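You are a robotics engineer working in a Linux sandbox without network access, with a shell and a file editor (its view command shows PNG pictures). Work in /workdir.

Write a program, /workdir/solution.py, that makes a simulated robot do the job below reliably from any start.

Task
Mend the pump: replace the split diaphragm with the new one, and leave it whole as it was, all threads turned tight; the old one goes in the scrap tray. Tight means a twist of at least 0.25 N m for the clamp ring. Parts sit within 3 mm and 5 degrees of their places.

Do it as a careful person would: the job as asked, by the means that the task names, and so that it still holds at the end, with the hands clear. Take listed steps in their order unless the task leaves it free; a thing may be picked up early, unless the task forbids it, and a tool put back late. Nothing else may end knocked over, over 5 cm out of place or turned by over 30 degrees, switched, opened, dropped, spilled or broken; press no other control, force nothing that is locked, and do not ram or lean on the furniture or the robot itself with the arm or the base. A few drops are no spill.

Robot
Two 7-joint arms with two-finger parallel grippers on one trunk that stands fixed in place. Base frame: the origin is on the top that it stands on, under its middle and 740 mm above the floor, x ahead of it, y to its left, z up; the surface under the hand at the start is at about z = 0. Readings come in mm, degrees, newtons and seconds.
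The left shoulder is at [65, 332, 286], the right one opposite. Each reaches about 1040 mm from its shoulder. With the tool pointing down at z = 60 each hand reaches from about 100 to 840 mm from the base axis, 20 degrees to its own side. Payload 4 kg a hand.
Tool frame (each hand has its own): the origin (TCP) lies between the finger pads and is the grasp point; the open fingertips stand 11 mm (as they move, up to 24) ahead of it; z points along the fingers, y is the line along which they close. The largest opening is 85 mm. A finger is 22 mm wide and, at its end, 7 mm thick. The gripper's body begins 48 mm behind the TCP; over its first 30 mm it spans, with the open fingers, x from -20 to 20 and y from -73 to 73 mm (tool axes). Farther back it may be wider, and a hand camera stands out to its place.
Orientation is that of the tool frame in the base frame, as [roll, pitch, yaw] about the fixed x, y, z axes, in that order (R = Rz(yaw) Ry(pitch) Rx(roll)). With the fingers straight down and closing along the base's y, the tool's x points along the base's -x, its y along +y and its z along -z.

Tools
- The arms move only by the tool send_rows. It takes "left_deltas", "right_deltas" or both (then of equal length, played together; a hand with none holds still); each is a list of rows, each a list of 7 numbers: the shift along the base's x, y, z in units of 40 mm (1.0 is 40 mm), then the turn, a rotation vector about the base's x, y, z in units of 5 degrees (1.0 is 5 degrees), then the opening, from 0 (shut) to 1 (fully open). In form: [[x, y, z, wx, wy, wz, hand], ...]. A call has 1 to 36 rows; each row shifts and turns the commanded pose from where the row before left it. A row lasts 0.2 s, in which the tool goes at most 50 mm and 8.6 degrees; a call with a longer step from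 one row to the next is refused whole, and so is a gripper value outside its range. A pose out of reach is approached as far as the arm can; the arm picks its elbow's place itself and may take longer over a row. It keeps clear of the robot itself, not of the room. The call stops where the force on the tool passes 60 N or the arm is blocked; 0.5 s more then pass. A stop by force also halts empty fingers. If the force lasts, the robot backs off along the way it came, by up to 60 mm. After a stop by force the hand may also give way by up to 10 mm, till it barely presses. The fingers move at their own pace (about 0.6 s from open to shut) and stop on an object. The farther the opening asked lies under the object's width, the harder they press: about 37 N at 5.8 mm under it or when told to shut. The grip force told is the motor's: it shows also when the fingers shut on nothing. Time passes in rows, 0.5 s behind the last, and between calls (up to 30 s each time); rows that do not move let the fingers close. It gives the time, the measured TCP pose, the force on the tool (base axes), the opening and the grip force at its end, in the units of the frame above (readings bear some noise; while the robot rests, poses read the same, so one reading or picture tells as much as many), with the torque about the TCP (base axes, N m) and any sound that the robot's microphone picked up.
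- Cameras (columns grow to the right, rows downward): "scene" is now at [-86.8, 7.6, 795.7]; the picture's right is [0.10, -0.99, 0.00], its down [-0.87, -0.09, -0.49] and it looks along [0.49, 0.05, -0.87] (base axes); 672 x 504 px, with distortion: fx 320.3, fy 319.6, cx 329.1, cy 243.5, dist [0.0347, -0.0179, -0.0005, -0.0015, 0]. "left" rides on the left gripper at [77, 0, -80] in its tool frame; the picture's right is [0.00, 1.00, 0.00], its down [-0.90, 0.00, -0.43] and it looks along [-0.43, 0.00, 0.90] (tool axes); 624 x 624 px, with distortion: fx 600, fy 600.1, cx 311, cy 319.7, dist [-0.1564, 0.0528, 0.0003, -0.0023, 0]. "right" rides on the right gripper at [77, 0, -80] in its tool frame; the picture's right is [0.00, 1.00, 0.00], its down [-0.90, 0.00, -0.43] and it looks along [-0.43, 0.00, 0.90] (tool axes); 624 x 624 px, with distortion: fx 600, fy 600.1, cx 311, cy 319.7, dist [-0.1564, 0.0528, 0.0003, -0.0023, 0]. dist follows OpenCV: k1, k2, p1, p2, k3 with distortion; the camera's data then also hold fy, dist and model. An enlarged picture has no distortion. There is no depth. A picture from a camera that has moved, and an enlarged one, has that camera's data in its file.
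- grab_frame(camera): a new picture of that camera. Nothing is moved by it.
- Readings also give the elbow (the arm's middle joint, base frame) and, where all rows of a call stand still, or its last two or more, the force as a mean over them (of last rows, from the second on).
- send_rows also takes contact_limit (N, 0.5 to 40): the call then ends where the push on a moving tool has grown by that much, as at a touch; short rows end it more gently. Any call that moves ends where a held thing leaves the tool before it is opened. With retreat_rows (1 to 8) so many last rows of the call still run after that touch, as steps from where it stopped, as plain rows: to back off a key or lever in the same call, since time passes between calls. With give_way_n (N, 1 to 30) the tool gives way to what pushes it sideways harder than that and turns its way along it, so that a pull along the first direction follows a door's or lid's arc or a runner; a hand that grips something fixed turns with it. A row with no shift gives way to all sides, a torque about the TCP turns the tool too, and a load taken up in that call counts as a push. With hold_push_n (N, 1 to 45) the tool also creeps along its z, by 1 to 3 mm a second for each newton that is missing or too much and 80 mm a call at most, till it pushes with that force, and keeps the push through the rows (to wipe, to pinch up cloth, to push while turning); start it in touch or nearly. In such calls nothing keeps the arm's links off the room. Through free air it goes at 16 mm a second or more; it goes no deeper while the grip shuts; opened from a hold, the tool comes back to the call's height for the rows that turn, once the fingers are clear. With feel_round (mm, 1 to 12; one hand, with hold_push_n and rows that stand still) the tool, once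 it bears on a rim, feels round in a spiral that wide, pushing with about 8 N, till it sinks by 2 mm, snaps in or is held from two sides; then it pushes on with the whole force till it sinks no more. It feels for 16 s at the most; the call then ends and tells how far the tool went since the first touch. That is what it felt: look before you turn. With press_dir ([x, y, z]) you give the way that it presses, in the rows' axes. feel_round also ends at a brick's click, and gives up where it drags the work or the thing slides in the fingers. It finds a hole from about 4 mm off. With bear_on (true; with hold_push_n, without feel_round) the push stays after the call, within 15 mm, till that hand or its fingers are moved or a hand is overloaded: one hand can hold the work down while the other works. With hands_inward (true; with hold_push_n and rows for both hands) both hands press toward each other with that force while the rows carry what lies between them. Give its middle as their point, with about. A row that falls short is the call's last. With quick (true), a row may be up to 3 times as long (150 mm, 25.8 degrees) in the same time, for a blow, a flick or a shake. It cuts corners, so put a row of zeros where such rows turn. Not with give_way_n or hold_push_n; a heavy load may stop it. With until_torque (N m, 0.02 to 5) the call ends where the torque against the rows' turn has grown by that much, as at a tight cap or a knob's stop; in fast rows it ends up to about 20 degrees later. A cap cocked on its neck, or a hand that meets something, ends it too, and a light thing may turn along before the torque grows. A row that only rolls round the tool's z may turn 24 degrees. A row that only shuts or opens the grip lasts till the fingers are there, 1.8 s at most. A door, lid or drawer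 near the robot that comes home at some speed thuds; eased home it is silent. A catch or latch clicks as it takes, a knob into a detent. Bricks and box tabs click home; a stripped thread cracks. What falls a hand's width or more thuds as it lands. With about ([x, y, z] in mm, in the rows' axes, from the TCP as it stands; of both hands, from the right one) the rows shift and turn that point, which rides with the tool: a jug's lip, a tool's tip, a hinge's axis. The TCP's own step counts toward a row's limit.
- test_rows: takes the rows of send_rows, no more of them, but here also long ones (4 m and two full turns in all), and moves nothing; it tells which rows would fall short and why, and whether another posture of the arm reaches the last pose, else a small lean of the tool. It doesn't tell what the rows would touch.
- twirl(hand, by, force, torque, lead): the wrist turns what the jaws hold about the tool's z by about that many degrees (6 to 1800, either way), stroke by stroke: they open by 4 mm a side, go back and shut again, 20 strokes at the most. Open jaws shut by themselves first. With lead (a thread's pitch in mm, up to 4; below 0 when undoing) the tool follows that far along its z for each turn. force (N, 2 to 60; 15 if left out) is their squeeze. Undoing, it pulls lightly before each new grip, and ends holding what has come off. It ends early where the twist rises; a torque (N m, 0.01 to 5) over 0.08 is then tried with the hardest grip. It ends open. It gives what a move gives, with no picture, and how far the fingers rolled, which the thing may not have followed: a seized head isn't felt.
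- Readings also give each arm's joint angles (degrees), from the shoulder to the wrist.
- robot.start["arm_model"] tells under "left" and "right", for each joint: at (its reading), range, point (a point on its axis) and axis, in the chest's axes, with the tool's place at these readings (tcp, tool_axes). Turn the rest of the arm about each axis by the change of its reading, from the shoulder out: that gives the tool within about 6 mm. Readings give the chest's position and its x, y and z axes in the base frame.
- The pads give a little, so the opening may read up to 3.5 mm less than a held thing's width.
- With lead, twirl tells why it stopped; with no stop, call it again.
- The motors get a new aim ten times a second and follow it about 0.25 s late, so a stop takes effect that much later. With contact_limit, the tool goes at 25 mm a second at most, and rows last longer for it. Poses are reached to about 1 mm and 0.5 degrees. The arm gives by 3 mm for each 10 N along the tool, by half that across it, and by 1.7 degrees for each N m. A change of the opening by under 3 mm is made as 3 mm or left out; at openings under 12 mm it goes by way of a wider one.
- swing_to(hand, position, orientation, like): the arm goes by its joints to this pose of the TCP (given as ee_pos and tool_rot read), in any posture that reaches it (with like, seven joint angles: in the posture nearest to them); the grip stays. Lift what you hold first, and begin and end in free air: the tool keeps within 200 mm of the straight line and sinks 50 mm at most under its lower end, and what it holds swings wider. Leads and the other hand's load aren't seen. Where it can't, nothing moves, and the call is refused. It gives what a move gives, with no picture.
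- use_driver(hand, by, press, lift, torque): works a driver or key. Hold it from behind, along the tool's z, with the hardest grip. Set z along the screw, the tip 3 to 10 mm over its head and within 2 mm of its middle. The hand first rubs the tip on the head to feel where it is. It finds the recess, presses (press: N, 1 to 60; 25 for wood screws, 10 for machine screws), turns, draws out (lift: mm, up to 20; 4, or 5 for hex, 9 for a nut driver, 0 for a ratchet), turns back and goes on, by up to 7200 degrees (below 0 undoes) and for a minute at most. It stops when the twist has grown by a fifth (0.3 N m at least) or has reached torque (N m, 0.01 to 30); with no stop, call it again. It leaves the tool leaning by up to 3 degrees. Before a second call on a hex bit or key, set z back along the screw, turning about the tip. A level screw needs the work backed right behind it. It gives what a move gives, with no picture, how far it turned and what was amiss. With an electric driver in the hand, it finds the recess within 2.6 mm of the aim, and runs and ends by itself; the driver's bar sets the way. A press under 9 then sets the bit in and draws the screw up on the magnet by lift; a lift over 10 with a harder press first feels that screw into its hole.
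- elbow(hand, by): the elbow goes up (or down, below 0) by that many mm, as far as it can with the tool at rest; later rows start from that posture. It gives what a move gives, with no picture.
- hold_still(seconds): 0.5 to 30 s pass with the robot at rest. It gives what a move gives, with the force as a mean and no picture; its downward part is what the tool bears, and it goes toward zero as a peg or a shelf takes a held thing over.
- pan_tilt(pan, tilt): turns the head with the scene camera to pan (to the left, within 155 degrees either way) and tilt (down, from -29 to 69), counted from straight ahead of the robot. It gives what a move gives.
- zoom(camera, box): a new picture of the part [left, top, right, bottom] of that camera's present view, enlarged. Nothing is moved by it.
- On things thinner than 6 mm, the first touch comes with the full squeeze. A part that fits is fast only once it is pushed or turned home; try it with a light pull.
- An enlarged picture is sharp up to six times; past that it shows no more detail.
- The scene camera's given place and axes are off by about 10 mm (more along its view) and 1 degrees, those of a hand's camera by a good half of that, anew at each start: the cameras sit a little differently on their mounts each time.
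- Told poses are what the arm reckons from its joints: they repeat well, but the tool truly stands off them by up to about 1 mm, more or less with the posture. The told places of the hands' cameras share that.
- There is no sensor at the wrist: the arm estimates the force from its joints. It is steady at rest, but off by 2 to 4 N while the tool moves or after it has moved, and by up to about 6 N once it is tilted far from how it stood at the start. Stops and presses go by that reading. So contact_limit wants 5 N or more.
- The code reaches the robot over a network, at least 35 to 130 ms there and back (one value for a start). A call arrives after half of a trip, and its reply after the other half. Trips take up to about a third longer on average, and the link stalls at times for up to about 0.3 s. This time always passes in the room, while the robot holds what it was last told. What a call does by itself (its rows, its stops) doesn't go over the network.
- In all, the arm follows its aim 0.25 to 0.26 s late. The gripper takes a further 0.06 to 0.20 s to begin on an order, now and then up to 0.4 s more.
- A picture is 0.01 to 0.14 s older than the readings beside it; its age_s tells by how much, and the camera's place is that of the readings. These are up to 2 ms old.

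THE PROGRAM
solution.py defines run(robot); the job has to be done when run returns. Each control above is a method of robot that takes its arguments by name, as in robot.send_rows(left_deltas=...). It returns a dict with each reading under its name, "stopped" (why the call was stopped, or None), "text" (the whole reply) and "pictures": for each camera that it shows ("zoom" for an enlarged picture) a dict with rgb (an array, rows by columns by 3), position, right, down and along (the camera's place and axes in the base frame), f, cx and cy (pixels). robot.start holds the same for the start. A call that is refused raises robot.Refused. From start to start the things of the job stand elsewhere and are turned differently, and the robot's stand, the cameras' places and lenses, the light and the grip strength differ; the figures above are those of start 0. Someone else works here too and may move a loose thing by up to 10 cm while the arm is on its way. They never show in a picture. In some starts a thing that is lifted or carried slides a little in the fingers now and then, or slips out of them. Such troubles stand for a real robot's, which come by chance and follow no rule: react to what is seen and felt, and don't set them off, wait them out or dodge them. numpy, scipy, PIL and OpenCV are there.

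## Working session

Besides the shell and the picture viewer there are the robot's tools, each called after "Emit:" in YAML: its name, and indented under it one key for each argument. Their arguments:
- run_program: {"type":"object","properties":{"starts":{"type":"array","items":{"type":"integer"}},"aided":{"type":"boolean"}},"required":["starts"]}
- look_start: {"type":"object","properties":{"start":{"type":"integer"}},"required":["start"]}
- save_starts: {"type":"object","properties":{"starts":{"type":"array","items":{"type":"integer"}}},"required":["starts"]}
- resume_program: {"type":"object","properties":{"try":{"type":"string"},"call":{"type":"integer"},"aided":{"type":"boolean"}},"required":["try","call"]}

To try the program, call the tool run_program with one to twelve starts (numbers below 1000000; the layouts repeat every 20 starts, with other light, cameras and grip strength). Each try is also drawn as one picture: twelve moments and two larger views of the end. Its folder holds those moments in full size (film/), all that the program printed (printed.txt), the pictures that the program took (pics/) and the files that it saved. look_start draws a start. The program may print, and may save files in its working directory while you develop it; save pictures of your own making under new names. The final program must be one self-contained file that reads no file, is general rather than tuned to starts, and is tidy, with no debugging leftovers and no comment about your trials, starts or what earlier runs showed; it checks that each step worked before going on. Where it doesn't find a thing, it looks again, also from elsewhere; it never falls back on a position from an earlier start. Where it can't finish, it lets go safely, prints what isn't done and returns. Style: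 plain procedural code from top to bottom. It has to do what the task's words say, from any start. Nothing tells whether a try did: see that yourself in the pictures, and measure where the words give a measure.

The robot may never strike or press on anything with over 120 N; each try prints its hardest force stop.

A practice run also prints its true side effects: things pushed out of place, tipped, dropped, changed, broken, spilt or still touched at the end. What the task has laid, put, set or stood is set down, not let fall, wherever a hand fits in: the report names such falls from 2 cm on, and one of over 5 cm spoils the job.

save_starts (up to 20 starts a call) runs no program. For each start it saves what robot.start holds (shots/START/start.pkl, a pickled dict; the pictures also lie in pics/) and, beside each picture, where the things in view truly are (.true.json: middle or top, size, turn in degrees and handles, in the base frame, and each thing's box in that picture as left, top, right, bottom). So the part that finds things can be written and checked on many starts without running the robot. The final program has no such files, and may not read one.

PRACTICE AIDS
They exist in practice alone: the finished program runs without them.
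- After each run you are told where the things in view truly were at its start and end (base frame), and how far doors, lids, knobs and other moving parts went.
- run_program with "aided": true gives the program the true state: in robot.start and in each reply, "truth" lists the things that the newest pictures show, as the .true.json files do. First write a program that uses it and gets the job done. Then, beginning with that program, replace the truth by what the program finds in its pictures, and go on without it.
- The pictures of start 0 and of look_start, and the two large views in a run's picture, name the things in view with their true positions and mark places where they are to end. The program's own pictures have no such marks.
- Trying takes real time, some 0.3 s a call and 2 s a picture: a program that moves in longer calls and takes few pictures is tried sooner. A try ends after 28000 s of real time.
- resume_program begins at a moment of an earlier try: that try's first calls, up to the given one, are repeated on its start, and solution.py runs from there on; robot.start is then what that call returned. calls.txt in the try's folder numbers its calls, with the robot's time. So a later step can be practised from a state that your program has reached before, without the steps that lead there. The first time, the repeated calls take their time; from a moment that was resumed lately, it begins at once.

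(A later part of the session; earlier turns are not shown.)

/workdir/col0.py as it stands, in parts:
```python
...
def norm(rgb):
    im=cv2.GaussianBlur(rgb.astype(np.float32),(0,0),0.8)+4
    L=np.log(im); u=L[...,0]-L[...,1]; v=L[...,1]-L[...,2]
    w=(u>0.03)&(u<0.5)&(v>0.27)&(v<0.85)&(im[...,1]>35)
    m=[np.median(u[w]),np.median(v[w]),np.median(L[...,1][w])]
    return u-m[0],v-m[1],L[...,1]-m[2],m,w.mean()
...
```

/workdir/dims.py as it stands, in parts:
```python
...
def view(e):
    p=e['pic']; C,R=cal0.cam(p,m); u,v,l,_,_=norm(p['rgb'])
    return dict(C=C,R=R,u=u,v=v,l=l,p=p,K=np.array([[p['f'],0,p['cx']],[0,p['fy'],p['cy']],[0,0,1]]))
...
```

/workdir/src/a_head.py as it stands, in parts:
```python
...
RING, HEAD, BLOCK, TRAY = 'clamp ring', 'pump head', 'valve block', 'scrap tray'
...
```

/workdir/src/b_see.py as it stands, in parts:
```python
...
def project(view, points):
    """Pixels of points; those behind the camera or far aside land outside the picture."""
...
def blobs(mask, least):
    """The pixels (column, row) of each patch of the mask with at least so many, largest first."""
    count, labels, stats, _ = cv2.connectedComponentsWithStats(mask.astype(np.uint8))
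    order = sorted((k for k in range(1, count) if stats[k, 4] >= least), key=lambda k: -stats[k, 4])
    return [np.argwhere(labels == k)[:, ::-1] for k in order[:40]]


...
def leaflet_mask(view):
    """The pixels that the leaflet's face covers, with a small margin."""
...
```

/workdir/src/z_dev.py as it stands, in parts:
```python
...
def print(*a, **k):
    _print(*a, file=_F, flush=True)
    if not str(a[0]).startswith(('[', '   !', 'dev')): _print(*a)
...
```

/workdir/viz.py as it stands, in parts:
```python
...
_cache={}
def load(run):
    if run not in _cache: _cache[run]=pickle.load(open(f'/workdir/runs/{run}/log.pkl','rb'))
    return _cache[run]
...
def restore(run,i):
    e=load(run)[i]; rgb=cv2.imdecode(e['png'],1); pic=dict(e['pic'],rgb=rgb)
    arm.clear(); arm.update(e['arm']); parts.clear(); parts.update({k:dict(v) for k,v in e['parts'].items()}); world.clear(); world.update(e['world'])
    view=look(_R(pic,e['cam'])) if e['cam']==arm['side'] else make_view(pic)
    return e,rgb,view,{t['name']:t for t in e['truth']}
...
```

```bash
cd /workdir; cat src/z_dev.py; cat rep2.sh; cat ed.py; ls runs | tail -30
```

```text
# ======== DEV ========
import pickle as _pk, time as _tm, traceback as _tb
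np.set_printoptions(precision=1, suppress=True, linewidth=200)
_SEED = 0; _PDROP = 0; _KINDS = ['pump', 'pump', 'carry']
_LOG = []; _T = {}; _FITS = []
_F = open('dev.txt', 'w'); _print = print
def print(*a, **k):
    _print(*a, file=_F, flush=True)
    if not str(a[0]).startswith(('[', '   !', 'dev')): _print(*a)
class _Proxy:
    def __init__(s, r): s.r = r; s.start = r.start; s.Refused = r.Refused; s.n = 0; s.calls = 0; s.eat(r.start)
    def eat(s, rep):
        t = rep.get('truth') or []
        t = t if isinstance(t, list) else t['things']
        for o in t: _T[o['name']] = o
        _T['_now'] = [o['name'] for o in t]
        return t
    def __getattr__(s, k):
        def f(**kw):
            try: rep = getattr(s.r, k)(**kw)
            except s.Refused as e: print('   !refused', k, str(e)[:300]); raise
            s.calls += 1; _T['_call'] = s.calls
            if k == 'test_rows':
                if 'fall short' in rep['text']: print('[test]', rep['text'][rep['text'].find('('):][:100])
                return rep
            if rep.get('pictures'):
                t = s.eat(rep)
                for c, p in rep['pictures'].items():
                    _LOG.append(dict(cam=c, pic={a: b for a, b in p.items() if a != 'rgb'}, png=cv2.imencode('.png', p['rgb'])[1], truth=t, call=s.calls,
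                        stack=[x.name for x in _tb.extract_stack()[-6:-1]], arm={a: (b if a != 'reply' else {x: y for x, y in b.items() if x not in ('pictures', 'arm_model')}) for a, b in arm.items()},
                        parts={a: {x: y for x, y in b.items() if x != 'view'} for a, b in parts.items()}, world={a: b for a, b in world.items() if a not in ('bench', 'margins')}))
            ex = [l[:150] for l in rep['text'].split('\n') if l.startswith(('heard', 'out of', 'row ')) or 'reach' in l]
            if ex: print('   !', s.calls, k, ex)
            if rep.get('stopped') and (not (kw.get('contact_limit') or kw.get('until_torque')) or 'left the' in rep['stopped'] or 'slip' in rep['stopped']): print('   !stop', s.calls, rep['stopped'][:200])
            return rep
        return f
def _cmp(name, foot, turn):
    o = _T.get(name)
    if name not in _T['_now']: return ''
    per = PARTS[name]['period']
    return f" | err {middle_of(name, foot, turn) - o['centre']} spin {wrap(spin_of(turn) - o['yaw'], per) if per else 0:.1f} T tilt {o['tilt']} z {o['foot_top_z'][0]} yaw {o['yaw']}"
def _wrap(fn, say):
    g = globals()
    if fn not in g: return
    old = g[fn]
    def new(*a, **k):
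        r = old(*a, **k)
        try:
            t = say(r, *a, **k)
            if t: print(f"[{_T.get('_call')}|{len(_LOG)-1}] {fn}", t)
        except Exception as e: print('dev', fn, repr(e))
        return r
    g[fn] = new
_wrap('solve_mount', lambda r, s: f"n={len(s)} bolts={[len(x['bolts']) for x in s]} {np.array2string(r[0], precision=2)} err {r[1]:.2f}" + (f" truth {_T[HEAD]['centre']} {_T[HEAD]['yaw']}" if HEAD in _T else ''))
_wrap('park', lambda r, rb: f"{arm['side']} {arm['aim']} j {reading('joint angles')}")
_wrap('untwist_arm', lambda r, rb: f"{arm['side']} {arm['aim']} j {reading('joint angles')}")
_wrap('locate', lambda r, rb, n, *a, **k: f"{n} {parts[n]['foot']} tilt {tilt_of(parts[n]['turn']):.0f} fit {parts[n].get('outline', -1):.2f} m{parts[n].get('marks', -1):.1f}" + _cmp(n, parts[n]['foot'], parts[n]['turn']))
_wrap('grasp', lambda r, rb, n, *a, **k: f"{n} {r} aim {arm['aim']} gap {reading('finger_gap')} {reading('grasp_force')}")
_wrap('check_load', lambda r, rb, *a, **k: f"{arm['held']} {r} {arm['load_foot']} tilt {tilt_of(load_pose()[1]):.1f} fits {[(round(float(f['outline']), 2), round(float(f['marks']), 1), round(float(tilt_of(f['turn'])), 1)) for f in _FITS[-2:]]} {_FITS[-1]['foot'] - _FITS[-2]['foot']}" + (_cmp(arm['held'], *load_pose()) if arm['held'] else ''))
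_wrap('lower', lambda r, rb, *a, **k: f"{arm['held']} {r} foot {load_pose()[0] - np.r_[world['pump'], 0]} F {reading('ft_force')} at {reading('ee_pos')[:2] - arm['aim'][:2]}")
_wrap('turn_ring', lambda r, rb, *a, **k: f"{a[0]:.0f} {(r or '')[:17]} aim {arm['aim'][2:4]} M {reading('moment')[2]} F {reading('ft_force')} j7 {reading('joint angles')[6]}")
_wrap('look_closely', lambda r, rb, n: None if r else f'{n} FAILED')
_wrap('fit_part', lambda r, *a, **k: _FITS.append(r))
_wrap('look_from_all_sides', lambda r, rb, n: f"{n} {r} fits {[(round(float(f['outline']), 2), round(float(f['marks']), 1), round(float(tilt_of(f['turn'])))) for f in _FITS[-6:]]}")
_wrap('set_down', lambda r, rb, p, l: f"{r} pose {p} j {reading('joint angles')} model {joint_angles(p)}")
_wrap('close_on', lambda r, rb, w, *a: None if r and not (a and a[0] > 0.5) else f"{r} {w} gap {arm['gap']} {reading('grasp_force')}")
_wrap('travel', lambda r, rb, g, *a, **k: None if r else f"False {g} from {arm['aim']}")
_DROP = {}
_pick = pick_up
def pick_up(robot, name):
    ok = _pick(robot, name)
    _DROP.setdefault(('n', name), 0); _DROP['n', name] += 1
    if ok and _DROP.get(name) == _DROP['n', name]:
        rng = _DROP['rng']; kind = rng.choice(_KINDS)
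        if kind == 'carry':
            _DROP['armed'] = name
            return ok
        if kind == 'tip':
            spots = free_spots(); rng.shuffle(spots)
            lean = -rng.uniform(75, 115)
            cands = [np.r_[s[:2], 75, bearing(s) + w, l] for l in (lean, -85, -70) for s in spots for w in rng.permutation([-90, 90, -60, 60, -120, 120])]
            pose = next((p for p in cands if reachable(p) and hand_room(p, 60)[0] > 15 and find_route(robot, p, 110) is not None), None)
        elif kind == 'pump':
            pose = np.r_[world['pump'] + rng.uniform(5, 60) * unit(rng.uniform(0, 360)), PARTS[name]['entry'] + 14 + PARTS[name]['hold'], bearing(world['pump']) + rng.uniform(-120, 120), 0]
        if pose is not None and travel(robot, pose, 110):
            o = arm['opening']; set_opening(robot, arm['gap'] + 14); follow(robot, [arm['aim']] * 4); set_opening(robot, o)
            print('[dev drop]', name, kind, pose, still_held())
            if kind == 'tip': travel(robot, np.r_[arm['aim'][:2], max(arm['aim'][2], 150), arm['aim'][3], 0])
        else: print('[dev nodrop]', name, pose)
        return arm['held'] is not None
    return ok
class _Dropper:
    def __init__(s, r): s.r = r; s.start = r.start; s.Refused = r.Refused
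    def __getattr__(s, k): return getattr(s.r, k)
    def send_rows(s, **kw):
        key = arm['side'] + '_deltas'; rows = kw[key]
        if not (_DROP.get('armed') and _DROP['armed'] == arm.get('held') and len(kw) == 1 and np.abs(np.array(rows)[:, :2]).sum() > 1.5): return s.r.send_rows(**kw)
        name = _DROP.pop('armed'); k = int(_DROP['rng'].integers(0, max(1, len(rows) - 4))); o = rows[0][6]
        rows = [list(r) for r in rows[:k + 4]]
        for r in rows[k:]: r[6] = min(1, (arm['gap'] + 12) / 85)
        s.r.send_rows(**{key: rows}); rep = s.r.send_rows(**{key: [[0] * 6 + [o]] * 2})
        print('[dev drop]', name, 'carry', k, rep[arm['side'] + '_ee_pos'][2], distance(rep[arm['side'] + '_ee_pos'], world['pump']))
        return dict(rep, stopped='the held thing left the tool')
_run = run
def run(robot):
    p = _Proxy(robot); t0 = _tm.time()
    rng = _DROP['rng'] = np.random.default_rng(_SEED + int(abs(sum(robot.start['left_ee_pos']) + sum(robot.start['right_ee_pos'])) * 10))
    for n in (RING, HEAD, BLOCK, OLD, NEW):
        if rng.random() < _PDROP: _DROP[n] = 1 if n in (OLD, NEW) else int(rng.integers(1, 3))
    try: _run(_Dropper(p))
    except Exception: print(_tb.format_exc()[-900:])
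    finally:
        _pk.dump(_LOG, open('log.pkl', 'wb')); print('calls', p.calls, 'pics', len(_LOG), 'clock', arm.get('reply', {}).get('clock'), 'real', round(_tm.time() - t0))
#!/bin/sh
for d in "$@"; do echo "== $d"; grep -E 'dev drop|^   !|False|FAILED|Stopped|Trying|solve_m|Trace|Error|dev |tilt ([1-9][0-9]+) |not clear' $d/dev.txt | grep -v "heard: thud" | sed -E 's/ fits \[.*//; s/; the commanded.*//; s/approached as far as the arm can//; s/ j \[.*//; s/ spin [-0-9.]+ T/ T/; s/ yaw [-0-9.]+//; s/ +/ /g' | cut -c1-150; done
def sub(path, old, new):
    s=open(path).read()
    assert s.count(old)==1, (path, old[:60], s.count(old))
    open(path,'w').write(s.replace(old,new))
def between(path, a, b, new):
    s=open(path).read()
    i=s.index(a); j=s.index(b,i)
    open(path,'w').write(s[:i]+new+s[j:])
A,B,C,D,E,F,Z=[f'/workdir/src/{n}.py' for n in ('a_head','b_see','c_fit','d_move','e_survey','f_job','z_dev')]
026_start324
026_start326
026_start346
028_start314
028_start318
029_start400
029_start401
029_start402
029_start403
029_start404
029_start405
029_start406
029_start407
029_start408
029_start409
029_start410
029_start411
030_start412
030_start413
030_start414
030_start415
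030_start416
030_start417
030_start418
030_start419
030_start420
030_start421
030_start422
030_start423
032_start421
```

```bash
cd /workdir; sed -n '/^def fit_part/,$p' src/c_fit.py; cp -r src src_v4; cat viz.py | head -40; cat t14.py
```

```text
def fit_part(name, sights, foot, turn, firmness):
    """The part's foot and turn near the guess, with the shares of its outline and marks that fit.

    firmness holds the height and the tilt to the guess.
    """
    hold = np.array([0.01, 0.01, firmness, firmness / 3, firmness / 3, 0.01])

    def placed(change):
        return foot + change[:3], Rotation.from_rotvec(change[3:], degrees=True) * turn

    def misfit(change, scale):
        pose = placed(change)
        return np.concatenate([change * hold] + [softened(outline_gaps(seen, name, *pose), scale) for seen in sights]
                              + [4 * softened(mark_gaps(seen, name, *pose).ravel(), scale) for seen in sights])

    change = np.zeros(6)
    for scale in (4, 1, 0.3):
        change = least_squares(misfit, change, args=(scale,), ftol=1e-4, max_nfev=25).x
    pose = placed(change)
    gaps = np.concatenate([outline_gaps(seen, name, *pose) for seen in sights])
    outline = np.sum(abs(gaps) < 0.6 + PARTS[name]['radius'] / 60) / max(1, len(gaps))
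    marks = np.mean([(np.linalg.norm(mark_gaps(seen, name, *pose), axis=1) < 1.2).sum() for seen in sights])
    return dict(foot=pose[0], turn=pose[1], outline=outline, marks=marks / max(1, len(PARTS[name]['marks'])))


def goodness(found):
    return found['outline'] + found['marks'] / 2


def fit_upright(name, view, foot, spin):
    """The fit of the part standing at that height, with the spin nearest to the given one, or None."""
    period = PARTS[name]['period']
    collar = None
    if foot[2] > 50:
        collar = parts[RING]['foot'][2] + PARTS[RING]['height'] if on_pump(RING) else BORE_RIM
    seen = evidence(view, name, foot + [0, 0, PARTS[name]['height'] / 2], collar)
    if not seen:
        return None
    shares = (0, -1 / 3, 1 / 3) if period else (0,)
    best = max((fit_part(name, [seen], foot, about_z(spin + share * period), 30) for share in shares), key=goodness)
    best['turn'] = about_z(spin + (wrap(spin_of(best['turn']) - spin, period) if period else 0))
    return best


def crossing(sights):
    """The point nearest to the rays through the middles of the outlines."""
    across, targets = [], []
    for seen in sights:
        points = seen['outline'] if len(seen['outline']) else seen['marks']
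        ray = seen['view']['axes'] @ np.r_[(points.min(0) + points.max(0)) / 2, 1]
        across.append(np.eye(3) - np.outer(ray, ray) / (ray @ ray))
        targets.append(across[-1] @ seen['view']['centre'])
    return np.linalg.lstsq(np.vstack(across), np.concatenate(targets), rcond=None)[0]


def fit_any_way(name, views, middle):
    """The fit of the part, however it lies, to views from several sides, or None."""
    for _ in range(2):
        sights = [seen for seen in (evidence(view, name, middle) for view in views) if seen]
        if len(sights) < 2:
            return None
        middle = crossing(sights)

    def placed(turn):
        return middle - turn.apply([0, 0, PARTS[name]['height'] / 2]), turn

    def misfit(turn):
        return sum(np.sum(softened(outline_gaps(seen, name, *placed(turn)), 2) ** 2) for seen in sights)

    spins = range(0, PARTS[name]['period'] or 1, 36)
    fits = []
    for tilt in (0, 45, 90, 110, 140, 180):
        turns = Rotation.from_euler('ZYZ', [(way, tilt, spin) for way in range(0, 360, 20) for spin in spins], degrees=True)
        fits.append(fit_part(name, sights, *placed(min(turns, key=misfit)), 0.01))
    highest_support = 150 if distance(middle, world['pump']) < 45 else 35
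    fits = [fit for fit in fits if -5 < points_of(name, fit['foot'], fit['turn'])[:, 2].min() < highest_support]
    return max(fits, key=lambda fit: goodness(fit) - 0.05 * (10 < tilt_of(fit['turn']) < 85), default=None)


import pickle, sys
exec(open('/workdir/src/a_head.py').read())
for _f in ('b_see','c_fit','d_move','e_survey','f_job'): exec(open(f'/workdir/src/{_f}.py').read())
np.set_printoptions(precision=1, suppress=True, linewidth=200)
_cache={}
def load(run):
    if run not in _cache: _cache[run]=pickle.load(open(f'/workdir/runs/{run}/log.pkl','rb'))
    return _cache[run]
class _R:
    def __init__(s,pic,cam): s.pic=pic; s.cam=cam
    def grab_frame(s,camera): return {'pictures':{camera:s.pic}}
def restore(run,i):
    e=load(run)[i]; rgb=cv2.imdecode(e['png'],1); pic=dict(e['pic'],rgb=rgb)
    arm.clear(); arm.update(e['arm']); parts.clear(); parts.update({k:dict(v) for k,v in e['parts'].items()}); world.clear(); world.update(e['world'])
    view=look(_R(pic,e['cam'])) if e['cam']==arm['side'] else make_view(pic)
    return e,rgb,view,{t['name']:t for t in e['truth']}
def bright(rgb):
    im=rgb[:,:,::-1].copy(); return np.clip(im*(150/np.percentile(im,70)),0,255).astype(np.uint8)
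def overlay(rgb,view,name,foot,turn,size=400,label='',mask=False):
    im=bright(rgb)
    if mask: im[view['masks'][name]]=(im[view['masks'][name]]*0.4+np.array([0,150,0])).astype(np.uint8)
    mid=middle_of(name,foot,turn); seen=evidence(view,name,mid)
    c,_=cv2.findContours(view['fingers'].astype(np.uint8),cv2.RETR_LIST,cv2.CHAIN_APPROX_NONE); cv2.drawContours(im,c,-1,(255,255,0),1)
    if seen:
        g=outline_gaps(seen,name,foot,turn)
        px=project(view,view['centre']+100*np.c_[seen['outline'],np.ones(len(g))]@view['axes'].T)
        for q,d in zip(px,g): cv2.circle(im,(int(round(q[0])),int(round(q[1]))),1,(0,255,0) if abs(d)<0.6+PARTS[name]['radius']/60 else (255,0,255),-1)
        for q in seen['mark_pixels']: cv2.circle(im,(int(round(q[0])),int(round(q[1]))),2,(0,255,255),-1)
    for s in solids(name):
        for q in project(view,turn.apply(s)+foot): cv2.circle(im,(int(round(q[0])),int(round(q[1]))),0,(255,255,255),-1)
    h=int(min(311,max(60,1.7*PARTS[name]['radius']*600/np.linalg.norm(mid-view['centre']))))
    c=np.clip(project(view,mid).astype(int),h,623-h); im=cv2.resize(im[c[1]-h:c[1]+h,c[0]-h:c[0]+h],(size,size),interpolation=cv2.INTER_CUBIC)
    cv2.putText(im,label,(4,14),0,0.45,(0,0,255),1); return im
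def sheet(ims,cols,out='/workdir/v/a.png'):
    ims=list(ims)
    while len(ims)%cols: ims.append(np.zeros_like(ims[0]))
    cv2.imwrite(out,np.vstack([np.hstack(ims[i:i+cols]) for i in range(0,len(ims),cols)]))
def tfoot(t): return np.r_[t['centre'][:2],t['foot_top_z'][0]]
from viz import *
ims=[]
for a in sys.argv[1:]:
    run,idx,n=a.split(':'); n=globals()[n]
    for i in map(int,idx.split(',')):
        e,rgb,view,T=restore(run,i); im=bright(rgb)
        c,_=cv2.findContours(view['masks'][n].astype(np.uint8),cv2.RETR_LIST,cv2.CHAIN_APPROX_NONE); cv2.drawContours(im,c,-1,(255,0,255),2)
        if n in parts: cv2.circle(im,tuple(project(view,parts[n]['foot']).astype(int)),6,(0,255,255),-1)
        im=cv2.resize(im,(300,300),interpolation=cv2.INTER_AREA); cv2.putText(im,f"{run[-3:]}:{i} {e['stack'][-5][:14]}",(4,14),0,0.45,(0,0,255),1); ims.append(im)
sheet(ims,4)
```

```bash
cd /workdir; cut -c1-190 runs/032_start421/dev.txt | grep -v turn_ring | head -70
```

```text
[17|3] look_from_all_sides pump head False fits [(0.34, 0.0, 40), (0.18, 0.0, 60), (0.51, 0.0, 106), (0.51, 0.0, 106), (0.26, 0.0, 129), (0.3, 0.0, 138)]
[17|3] look_closely pump head FAILED
[37|8] look_from_all_sides pump head False fits [(0.34, 0.0, 39), (0.15, 0.0, 49), (0.44, 0.0, 105), (0.44, 0.0, 105), (0.26, 0.0, 125), (0.27, 0.0, 139)]
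[37|8] look_closely pump head FAILED
[57|13] look_from_all_sides pump head False fits [(0.3, 0.0, 38), (0.25, 0.0, 51), (0.45, 0.0, 104), (0.45, 0.0, 104), (0.28, 0.0, 130), (0.28, 0.0, 140)]
[57|13] look_closely pump head FAILED
[71|17] look_closely pump head FAILED
[80|20] look_closely pump head FAILED
[89|23] look_closely pump head FAILED
[99|26] look_closely pump head FAILED
   ! 104 send_rows ['right hand out of reach, approached as far as the arm can: row 12 (row 12: joint 6, 7 at its end (1 is at the shoulder); short by 1.0 mm and 8.0 degre']
[104|26] travel False [-168.2 -360.7  250.  -173.     0. ] from [-170.  -330.7  250.   -99.5    0. ]
[test] (row 5: the arm would meet the robot's body; short by 5.0 mm and 8.0 degrees; another posture of the
[120|30] look_closely pump head FAILED
[150|38] look_closely pump head FAILED
[test] (row 10: the arm would meet the robot's body; short by 22.0 mm and 3.0 degrees; another posture of t
[test] (row 12: the arm would meet the robot's body; short by 22.0 mm and 3.0 degrees; another posture of t
[test] (row 28: the arm would meet the robot's body; short by 29.0 mm and 6.0 degrees; another posture of t
[test] (row 9: the arm would meet the robot's body; short by 18.0 mm and 2.0 degrees; another posture of th
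[test] (row 11: the arm would meet the robot's body; short by 18.0 mm and 2.0 degrees; another posture of t
[test] (row 28: the arm would meet the robot's body; short by 8.0 mm and 2.0 degrees; another posture of th
[test] (row 8: the arm would meet the robot's body; short by 10.0 mm and 1.0 degrees; another posture of th
[test] (row 10: the arm would meet the robot's body; short by 10.0 mm and 1.0 degrees; another posture of t
[test] (row 29: the arm would meet the robot's body; short by 36.0 mm and 7.0 degrees; another posture of t
[test] (row 8: the arm would meet the robot's body; short by 14.0 mm and 0.0 degrees; another posture of th
[test] (row 10: the arm would meet the robot's body; short by 14.0 mm and 0.0 degrees; another posture of t
[test] (row 29: the arm would meet the robot's body; short by 10.0 mm and 2.0 degrees; another posture of t
[test] (row 10: the arm would meet the robot's body; short by 11.0 mm and 2.0 degrees; another posture of t
[test] (row 12: the arm would meet the robot's body; short by 11.0 mm and 2.0 degrees; another posture of t
[test] (row 28: the arm would meet the robot's body; short by 52.0 mm and 11.0 degrees; another posture of 
[test] (row 10: the arm would meet the robot's body; short by 23.0 mm and 0.0 degrees; another posture of t
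[test] (row 12: the arm would meet the robot's body; short by 23.0 mm and 0.0 degrees; another posture of t
[test] (row 10: the arm would meet the robot's body; short by 23.0 mm and 0.0 degrees; another posture of t
[test] (row 12: the arm would meet the robot's body; short by 23.0 mm and 0.0 degrees; another posture of t
[test] (row 5: the arm would meet the robot's body; short by 4.0 mm and 0.0 degrees; no clear posture reach
[test] (row 7: the arm would meet the robot's body; short by 4.0 mm and 0.0 degrees; no clear posture reach
[test] (row 33: the arm would meet the robot's body; short by 15.0 mm and 3.0 degrees; no clear posture rea
[test] (row 4: the arm would meet the robot's body; short by 11.0 mm and 0.0 degrees; no clear posture reac
[test] (row 6: the arm would meet the robot's body; short by 11.0 mm and 0.0 degrees; no clear posture reac
[test] (row 33: the arm would meet the robot's body; short by 17.0 mm and 3.0 degrees; no clear posture rea
[test] (row 5: the arm would meet the robot's body; short by 20.0 mm and 1.0 degrees; no clear posture reac
[test] (row 7: the arm would meet the robot's body; short by 20.0 mm and 1.0 degrees; no clear posture reac
[test] (row 33: the arm would meet the robot's body; short by 17.0 mm and 3.0 degrees; no clear posture rea
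[test] (row 6: the arm would meet the robot's body; short by 7.0 mm and 1.0 degrees; no clear posture reach
[test] (row 8: the arm would meet the robot's body; short by 7.0 mm and 1.0 degrees; no clear posture reach
[test] (row 34: the arm would meet the robot's body; short by 25.0 mm and 5.0 degrees; no clear posture rea
[test] (row 6: the arm would meet the robot's body; short by 22.0 mm and 3.0 degrees; no clear posture reac
[test] (row 8: the arm would meet the robot's body; short by 22.0 mm and 3.0 degrees; no clear posture reac
[test] (row 34: the arm would meet the robot's body; short by 34.0 mm and 5.0 degrees; no clear posture rea
[test] (row 7: the arm would meet the robot's body; short by 10.0 mm and 2.0 degrees; no clear posture reac
[test] (row 9: the arm would meet the robot's body; short by 10.0 mm and 2.0 degrees; no clear posture reac
[test] (row 34: the arm would meet the robot's body; short by 16.0 mm and 4.0 degrees; no clear posture rea
[test] (row 6: the arm would meet the robot's body; short by 6.0 mm and 1.0 degrees; another posture of the
[test] (row 8: the arm would meet the robot's body; short by 6.0 mm and 1.0 degrees; another posture of the
[test] (row 6: the arm would meet the robot's body; short by 6.0 mm and 1.0 degrees; another posture of the
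[test] (row 8: the arm would meet the robot's body; short by 6.0 mm and 1.0 degrees; another posture of the
[209|42] look_closely pump head FAILED
[test] (row 13: the arm would meet the robot's body; short by 6.0 mm and 4.0 degrees; no clear posture reac
[test] (row 16: the arm would meet the robot's body; short by 3.0 mm and 2.0 degrees; no clear posture reac
[test] (row 34: the arm would meet the robot's body; short by 33.0 mm and 6.0 degrees; no clear posture rea
[test] (row 14: the arm would meet the robot's body; short by 9.0 mm and 8.0 degrees; no clear posture reac
[test] (row 17: the arm would meet the robot's body; short by 8.0 mm and 7.0 degrees; no clear posture reac
[test] (row 33: the arm would meet the robot's body; short by 18.0 mm and 4.0 degrees; no clear posture rea
[223|44] look_closely pump head FAILED
[test] (row 13: the arm would meet the robot's body; short by 5.0 mm and 3.0 degrees; no clear posture reac
[test] (row 16: the arm would meet the robot's body; short by 3.0 mm and 2.0 degrees; no clear posture reac
[test] (row 34: the arm would meet the robot's body; short by 33.0 mm and 6.0 degrees; no clear posture rea
[test] (row 14: the arm would meet the robot's body; short by 9.0 mm and 8.0 degrees; no clear posture reac
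[test] (row 17: the arm would meet the robot's body; short by 8.0 mm and 7.0 degrees; no clear posture reac
[test] (row 32: the arm would meet the robot's body; short by 4.0 mm and 1.0 degrees; no clear posture reac
```

```bash
cd /workdir; grep -v -E 'turn_ring|^\[test' runs/032_start421/dev.txt | sed -E 's/ fits \[.*//; s/ +/ /g' | cut -c1-170 | sed -n 12,75p; python3 - <<'E'
from viz import *
L=load('032_start421')
print(L[0]['world']['pump'],L[0]['world']['leaflet'])
for i,e in enumerate(L):
    if i%1==0 and e['cam']!='scene' and 14<i<100 and ('guesses' in e['stack'] or i%3==0):
        a=e['arm']; print(i,a['side'][0],a['aim'].round(0),np.round(a['reply'][a['side']+'_joint angles'][:4]),e['parts']['pump head']['foot'][:2].round(0),e['stack'][-5][:8])
E
```

```text
[104|26] travel False [-168.2 -360.7 250. -173. 0. ] from [-170. -330.7 250. -99.5 0. ]
[120|30] look_closely pump head FAILED
[150|38] look_closely pump head FAILED
[209|42] look_closely pump head FAILED
[223|44] look_closely pump head FAILED
Trying again: the pump head was not found.
[402|56] untwist_arm right [ 703.9 -338.5 305. 134.4 0. ] j [ -8.2 58.7 -55.3 19.9 47.8 108.9 125.3]
[404|56] park right [ 255.9 -522.9 390. 90. 0. ] j [-135.7 17.2 -111.5 94.8 15.9 91.7 113.8]
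[404|56] untwist_arm left [ 309.1 217.8 390. -160.3 -0.2] j [ 26.6 -5.6 2.5 96.6 0. 89.1 136.3]
[425|63] solve_mount n=7 bolts=[4, 3, 3, 3, 4, 3, 3] [ 1.22 -0.25 -4.97 0.07 -0.1 -0.49 404.12 -233. 135.05] err 0.15 truth [129.0, -301.0, 21.0] -168.0
[473|67] look_closely pump head FAILED
[550|70] look_closely pump head FAILED
[683|72] look_closely pump head FAILED
[820|74] look_closely pump head FAILED
[907|78] look_closely pump head FAILED
[976|81] look_closely pump head FAILED
[985|84] look_closely pump head FAILED
[1057|86] look_closely pump head FAILED
[1236|89] look_closely pump head FAILED
 !stop 1246 stopped in row 13 (left hand): the arm was blocked (forearm on something outside); the commanded pose is now the measured one
[1246|90] travel False [192.8 134.8 250. -57.1 0. ] from [170.5 122.2 250. -52. 0. ]
 !stop 1249 stopped in row 6 (left hand): the arm was blocked (forearm on something outside); the commanded pose is now the measured one
[1249|90] travel False [340. 0. 250. -50.4 0. ] from [216.4 89.1 250. -49.8 0. ]
[1382|91] look_closely pump head FAILED
 !stop 1393 stopped in row 22 (left hand): the arm was blocked (upper arm on something outside); the commanded pose is now the measured one
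[1393|93] travel False [340. 170. 250. -30.5 0. ] from [340. 162.2 325. -32.3 0. ]
[1524|95] look_closely pump head FAILED
[1592|96] look_closely pump head FAILED
Trying again: the pump head was not found.
[1608|99] untwist_arm left [560. -72. 305. 50.8 0. ] j [ 38.8 53.6 1.1 21.9 -1.1 104.8 -89.2]
[1610|99] park left [286.2 177.1 390. 55. 0. ] j [ 34.2 -5.4 0.9 96.5 -0.3 89.2 -88.1]
[1612|99] untwist_arm right [ 255.9 -522.8 390.2 90. -0. ] j [-49.4 -5.3 -4.1 96.2 -0.3 89.1 135.3]
[1633|106] solve_mount n=7 bolts=[4, 3, 5, 3, 4, 3, 3] [ -3.38 2.21 11.15 0.12 -0.71 -0.01 403.34 -234.08 135.11] err 0.08 truth [129.0, -301.0, 21.0] -168.0
[1654|111] look_from_all_sides pump head False
[1654|111] look_closely pump head FAILED
[1674|116] look_from_all_sides pump head True
[1674|116] locate pump head [ 134.2 -323.1 25.6] tilt 101 fit 0.93 m0.0 | err [-1.1 -0.4 0.3] spin -3.7 T tilt 98 z -16.0 yaw -168.0
[1680|116] close_on True 48 gap 22.2 26.1
[1680|116] grasp pump head True aim [ 137.2 -303.4 32.1 16.2 40. ] gap 22.2 26.1
[1687|116] lower pump head True foot [ 128.3 -110.3 18.8] F [ 1.8 -0.9 2.6] at [-0.9 0.4]
[1689|116] set_down True pose [ 532.3 -356.4 32.6 89. -60. ] j [-44.5 67.4 -15.7 75.5 -33.5 78.7 141.9] model [-32.3 66.1 0. 82.8 49. 78.7 153.2]
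[1710|121] look_from_all_sides pump head True
[1710|121] locate pump head [ 548.5 -354.7 25.8] tilt 98 fit 0.90 m0.0 | err [ 0.3 -0.8 1.5] spin 0.8 T tilt 99 z -13.0 yaw 28.0
[1717|121] grasp pump head True aim [ 540.6 -347.8 37.3 139.2 16. ] gap 48.4 25.4
[1722|121] lower pump head True foot [ 108. -114.7 10.6] F [2. 0.1 0.4] at [-0.6 -0.4]
[1724|121] set_down True pose [ 514.2 -357. 22.9 104. -60. ] j [-40.2 72.7 -18.5 62. -23.1 91.1 140.5] model [-29. 70.4 0. 72.1 39.3 87.9 153.5]
[1729|122] locate pump head [ 505.4 -336.6 0. ] tilt 0 fit 1.00 m1.0 | err [ 0.4 -1.6 0. ] spin 0.2 T tilt 0 z 0.0 yaw 86.0
[1733|123] locate valve block [ 402.8 -234. 92. ] tilt 0 fit 1.00 m1.0 | err [-1.2 -1. -0.5] spin 0.3 T tilt 0 z 92.0 yaw -45.0
[1737|124] locate pump head [ 504.8 -336.4 0. ] tilt 0 fit 1.00 m1.0 | err [-0.2 -1.4 0. ] spin 0.3 T tilt 0 z 0.0 yaw 86.0
[1743|124] grasp pump head True aim [ 504.8 -336.4 29. 56.3 0. ] gap 42.1 25.7
[1747|125] check_load pump head True [ 1.5 0.2 29. ] tilt 0.2
[1749|125] lower pump head True foot [ -0.9 0. 100.2] F [-0.5 0.4 1. ] at [-0.9 0.2]
[1756|126] locate pump head [ 402.1 -234.6 100. ] tilt 0 fit 0.88 m1.0 | err [-0.9 -1.6 0. ] spin 0.4 T tilt 0 z 100.0 yaw -46.0
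[1760|127] locate clamp ring [ 359.8 -380.2 0. ] tilt 0 fit 1.00 m0.0 | err [-1.2 -0.2 0. ] spin 0.0 T tilt 0 z 0.0 yaw 48.0
[1764|127] grasp clamp ring True aim [ 359.8 -380.2 22. -9.5 0. ] gap 57.3 25.9
[1769|128] check_load clamp ring True [ 0.6 0.3 22.5] tilt 0.9
[1771|128] lower clamp ring True foot [-0.5 -0.3 98.2] F [-0.9 -0.7 1.2] at [-0.5 -0.3]
[1778|129] locate clamp ring [ 403.7 -233.8 98.6] tilt 0 fit 1.00 m0.0 | err [ 0.7 -0.8 0.6] spin 0.0 T tilt 0 z 98.0 yaw 73.0
[1782|130] locate pump head [ 402.6 -235. 100. ] tilt 0 fit 0.66 m1.0 | err [-0.4 -2. 0. ] spin -0.1 T tilt 0 z 100.0 yaw -46.0
[1820|131] locate clamp ring [ 403.3 -234. 92. ] tilt 0 fit 1.00 m0.0 | err [ 0.3 -1. 0. ] spin 0.0 T tilt 0 z 92.0 yaw 62.0
[1824|132] locate pump head [ 402.6 -235.1 100. ] tilt 0 fit 0.59 m1.0 | err [-0.4 -2.1 0. ] spin -0.3 T tilt 0 z 100.0 yaw -46.0
The pump is mended.
calls 1827 pics 133 clock 1320.8 real 1709
[ 403.4 -234. ] [ 454.4 -115.5  319.3]
15 r [ 299. -350.  250.   -4.    0.] [-30.  -5. -22. 122.] [ 126. -303.] new
18 r [ 299. -350.  250.   -4.    0.] [-32.  -5. -24. 122.] [ 388. -241.] new
21 r [ 299. -350.  250.   -4.    0.] [-33.  -5. -26. 122.] [ 719. -549.] new
24 r [ 299. -350.  250.   -4.    0.] [-33.  -5. -25. 122.] [ 507. -592.] new
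27 r [ 193. -135.  250.   57.    0.] [ 20.  -6. -31. 122.] [ 388. -241.] new
28 r [ -22. -114.  250.  142.    0.] [ 49. -10. -51. 123.] [ 388. -241.] new
30 r [104. -94.  77. -13.  30.] [ 24.  34. -29. 136.] [ 70. -86.] locate
31 r [ -22. -114.  250.  142.    0.] [ 49. -10. -52. 123.] [ 70. -86.] new
33 r [ 184. -534.  250.  -60.    0.] [-31.  -7.  26. 124.] [ 70. -86.] new
34 r [ 340. -340.  250.   -2.    0.] [ -4.   0.  -2. 118.] [ 70. -86.] new
35 r [ 340. -170.  250.    0.    0.] [ 14.   6. -17. 111.] [ 70. -86.] new
36 r [ 340. -510.  250.  -33.    0.] [-20.   7.  14. 110.] [ 70. -86.] new
37 r [170.   0. 250.  72.   0.] [ 37.  13. -42. 106.] [ 70. -86.] new
39 r [170.   0. 250. 102.   0.] [ 31.  15. -49. 106.] [-102. -258.] new
40 r [-170. -170.  250.   85.    0.] [ 41. -14. -87. 116.] [-102. -258.] new
41 r [ -0.  -0. 250.  41.   0.] [ 50.  16. -62. 108.] [-102. -258.] new
42 r [ 96. -18.  81. -13.  20.] [ 35.  34. -40. 128.] [ 73. -12.] locate
43 r [ -0.  -0. 250.  41.   0.] [ 50.  16. -62. 108.] [ 73. -12.] new
45 r [ -0.  -0. 250.  41.   0.] [ 50.  16. -62. 108.] [70. -9.] new
46 r [340.   0. 250.  50.   0.] [ 12.  31. -58.  92.] [70. -9.] new
47 r [ 510. -340.  250.   44.    0.] [-37.  33. -58.  88.] [70. -9.] new
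48 r [ 510. -170.  250.   35.    0.] [-12.  35. -54.  83.] [70. -9.] new
49 r [ 510. -510.  250.   23.    0.] [-52.  36. -53.  81.] [70. -9.] new
50 r [170. 170. 250.   3.   0.] [ 52.  38. -47.  76.] [70. -9.] new
51 r [ -0. 170. 250.   7.   0.] [ 71.  37. -47.  77.] [70. -9.] new
52 r [ 680. -340.  250.   -1.    0.] [-14.  51. -39.  46.] [70. -9.] new
53 r [ 680. -170.  250.   60.    0.] [  2.  56. -47.  36.] [70. -9.] new
54 r [ 679. -510.  250.   59.    0.] [-28.  57. -48.  35.] [70. -9.] new
55 r [ 621. -647.  250.  106.    0.] [-42.  58. -55.  35.] [70. -9.] new
56 r [ 704. -338.  250.  134.    0.] [-14.  59. -58.  35.] [70. -9.] new
57 l [ 423. -239.  260. -194.    0.] [57. 63. -8. 10.] [70. -9.] run
60 l [ 423. -256.  205.   11.    0.] [61. 64. 19. 19.] [70. -9.] run
63 l [ 403. -234.  175. -149.    0.] [ 55.  56. -10.  41.] [70. -9.] run
64 l [  70.   -9.  250. -134.    0.] [ 74.   9. -16. 109.] [70. -9.] new
65 l [ -0.   0. 250. -41.   0.] [ 99.   8.  -1. 110.] [70. -9.] new
68 l [ -0.   0. 250. -41.   0.] [102.   8.   2. 110.] [61. 37.] new
71 l [ -0.   0. 250. -41.   0.] [101.   8.   1. 110.] [25. 90.] new
73 l [ -0.   0. 250. -41.   0.] [101.   8.   1. 110.] [-39.  38.] new
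75 l [170.   0. 250. -72.   0.] [ 81.   9.  12. 108.] [-152.   98.] new
76 l [  -0. -170.  250. -127.    0.] [95. 29. -4. 78.] [-152.   98.] new
77 l [ 170. -170.  250.  -78.    0.] [83. 30. 10. 77.] [-152.   98.] new
79 l [ 170. -170.  250.  -78.    0.] [83. 30. 10. 77.] [ 128. -297.] new
81 l [ 13.  90. 140. -42.   0.] [106.   8.   6. 136.] [13. 90.] locate
82 l [ 170. -170.  250.  -78.    0.] [84. 30. 11. 77.] [13. 90.] new
84 l [ 370. -182.   84.  -28.    0.] [69. 52. 21. 70.] [ 370. -182.] locate
85 l [ 170. -170.  250.  -78.    0.] [83. 30. 10. 77.] [ 370. -182.] new
87 l [ -22.  114.  250. -217.    0.] [ 83.  -7. -24. 123.] [ 128. -297.] new
90 l [-22. 114. 250. -22.   0.] [  22.   24. -111.  122.] [41. 41.] new
91 l [-170. -170.  250.  -85.    0.] [ 85.  59. -86.  66.] [41. 41.] new
92 l [-170. -170.  250. -100.    0.] [ 85.  60. -88.  66.] [-64.  95.] new
93 l [ 340. -170.  250.  -91.    0.] [ 33.  62. -89.  60.] [-64.  95.] new
94 l [ 164. -299.  250.   54.    0.] [80. 50.  0. 39.] [-64.  95.] new
95 l [ 307. -259.  250.   67.    0.] [68. 50.  4. 38.] [-64.  95.] new
96 l [ 307. -259.  250.   67.    0.] [68. 50.  4. 39.] [ 159. -548.] new
97 l [ 307. -259.  250.   67.    0.] [68. 50.  4. 39.] [ 159. -548.] new
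98 l [ 489. -146.  250.   87.    0.] [50. 51.  8. 38.] [ 159. -548.] new
99 l [560. -72. 250.  51.   0.] [39. 51.  1. 37.] [ 159. -548.] new
```

```bash
cd /workdir; python3 t14.py 032_start421:15,18,21,24,28,29,37,41,65,75,87,90:HEAD && echo ok
```

```text
ok
```

View /workdir/v/a.png

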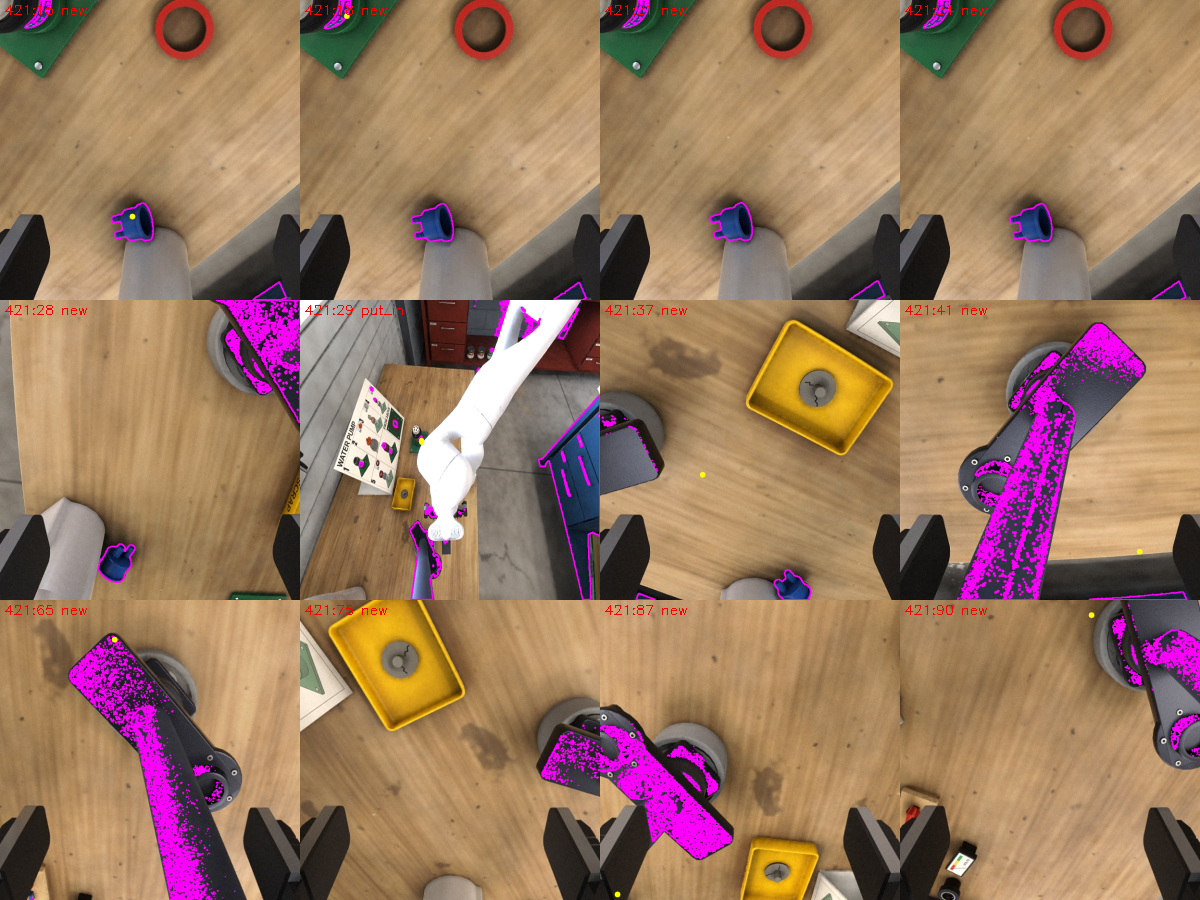

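```bash
cd /workdir; cat > t20.py <<'E'
from viz import *
import glob,os
def uv(rgb):
    log = np.log(cv2.GaussianBlur(rgb.astype(np.float32), (0, 0), 0.8) + 4)
    u, v, light = log[..., 0] - log[..., 1], log[..., 1] - log[..., 2], log[..., 1]
    glaring = log[..., 0] > np.log(250)
    woody = (u > 0.03) & (u < 0.5) & (v > 0.24) & (v < 0.85) & (light > 3.5)
    if (woody & ~glaring).any():
        u, v = (c - np.median(c[woody & ~glaring]) for c in (u, v))
    return u,v
real=[];false=[]
import viz
runs=['032_start421']+[os.path.basename(p) for p in sorted(glob.glob('runs/0[23][0-9]_start*'))][-40::2]
for run in runs:
    try: L=load(run)
    except Exception: continue
    for i,e in enumerate(L):
        if 'pump' not in e['world'] or 'mount' not in e['arm']: continue
        T={t['name']:t for t in e['truth']}
        try: e,rgb,view,T=restore(run,i)
        except Exception: continue
        u,v=uv(rgb)
        for px in blobs(view['masks'][HEAD]&~leaflet_mask(view),60)[:6]:
            uu,vv=np.median(u[px[:,1],px[:,0]]),np.median(v[px[:,1],px[:,0]])
            ok=HEAD in T and np.linalg.norm(project(view,np.array(T[HEAD]['centre'],float))-px.mean(0))<25 and len(px)>0.3*(40*view['lens'][0,0]/np.linalg.norm(view['centre']-T[HEAD]['centre']))**2
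            if ok: real.append((uu,vv))
            elif run=='032_start421' and (HEAD not in T or np.linalg.norm(project(view,np.array(T[HEAD]['centre'],float))-px.mean(0))>120): false.append((uu,vv))
    viz._cache.clear()
np.set_printoptions(precision=2)
for n,a in (('real',real),('false',false)):
    a=np.array(a); print(n,len(a)); print(np.percentile(a,[0,1,5,25,50,75,95,99,100],axis=0).T)
E
timeout 550 python3 t20.py
```

```text
real 413
[[-0.92 -0.91 -0.88 -0.8  -0.73 -0.65 -0.56 -0.53 -0.52]
 [-1.02 -1.   -0.98 -0.94 -0.92 -0.88 -0.83 -0.8  -0.77]]
false 262
[[-0.79 -0.79 -0.78 -0.62 -0.3  -0.26 -0.25 -0.24 -0.24]
 [-1.02 -0.96 -0.79 -0.67 -0.55 -0.52 -0.51 -0.51 -0.51]]
```

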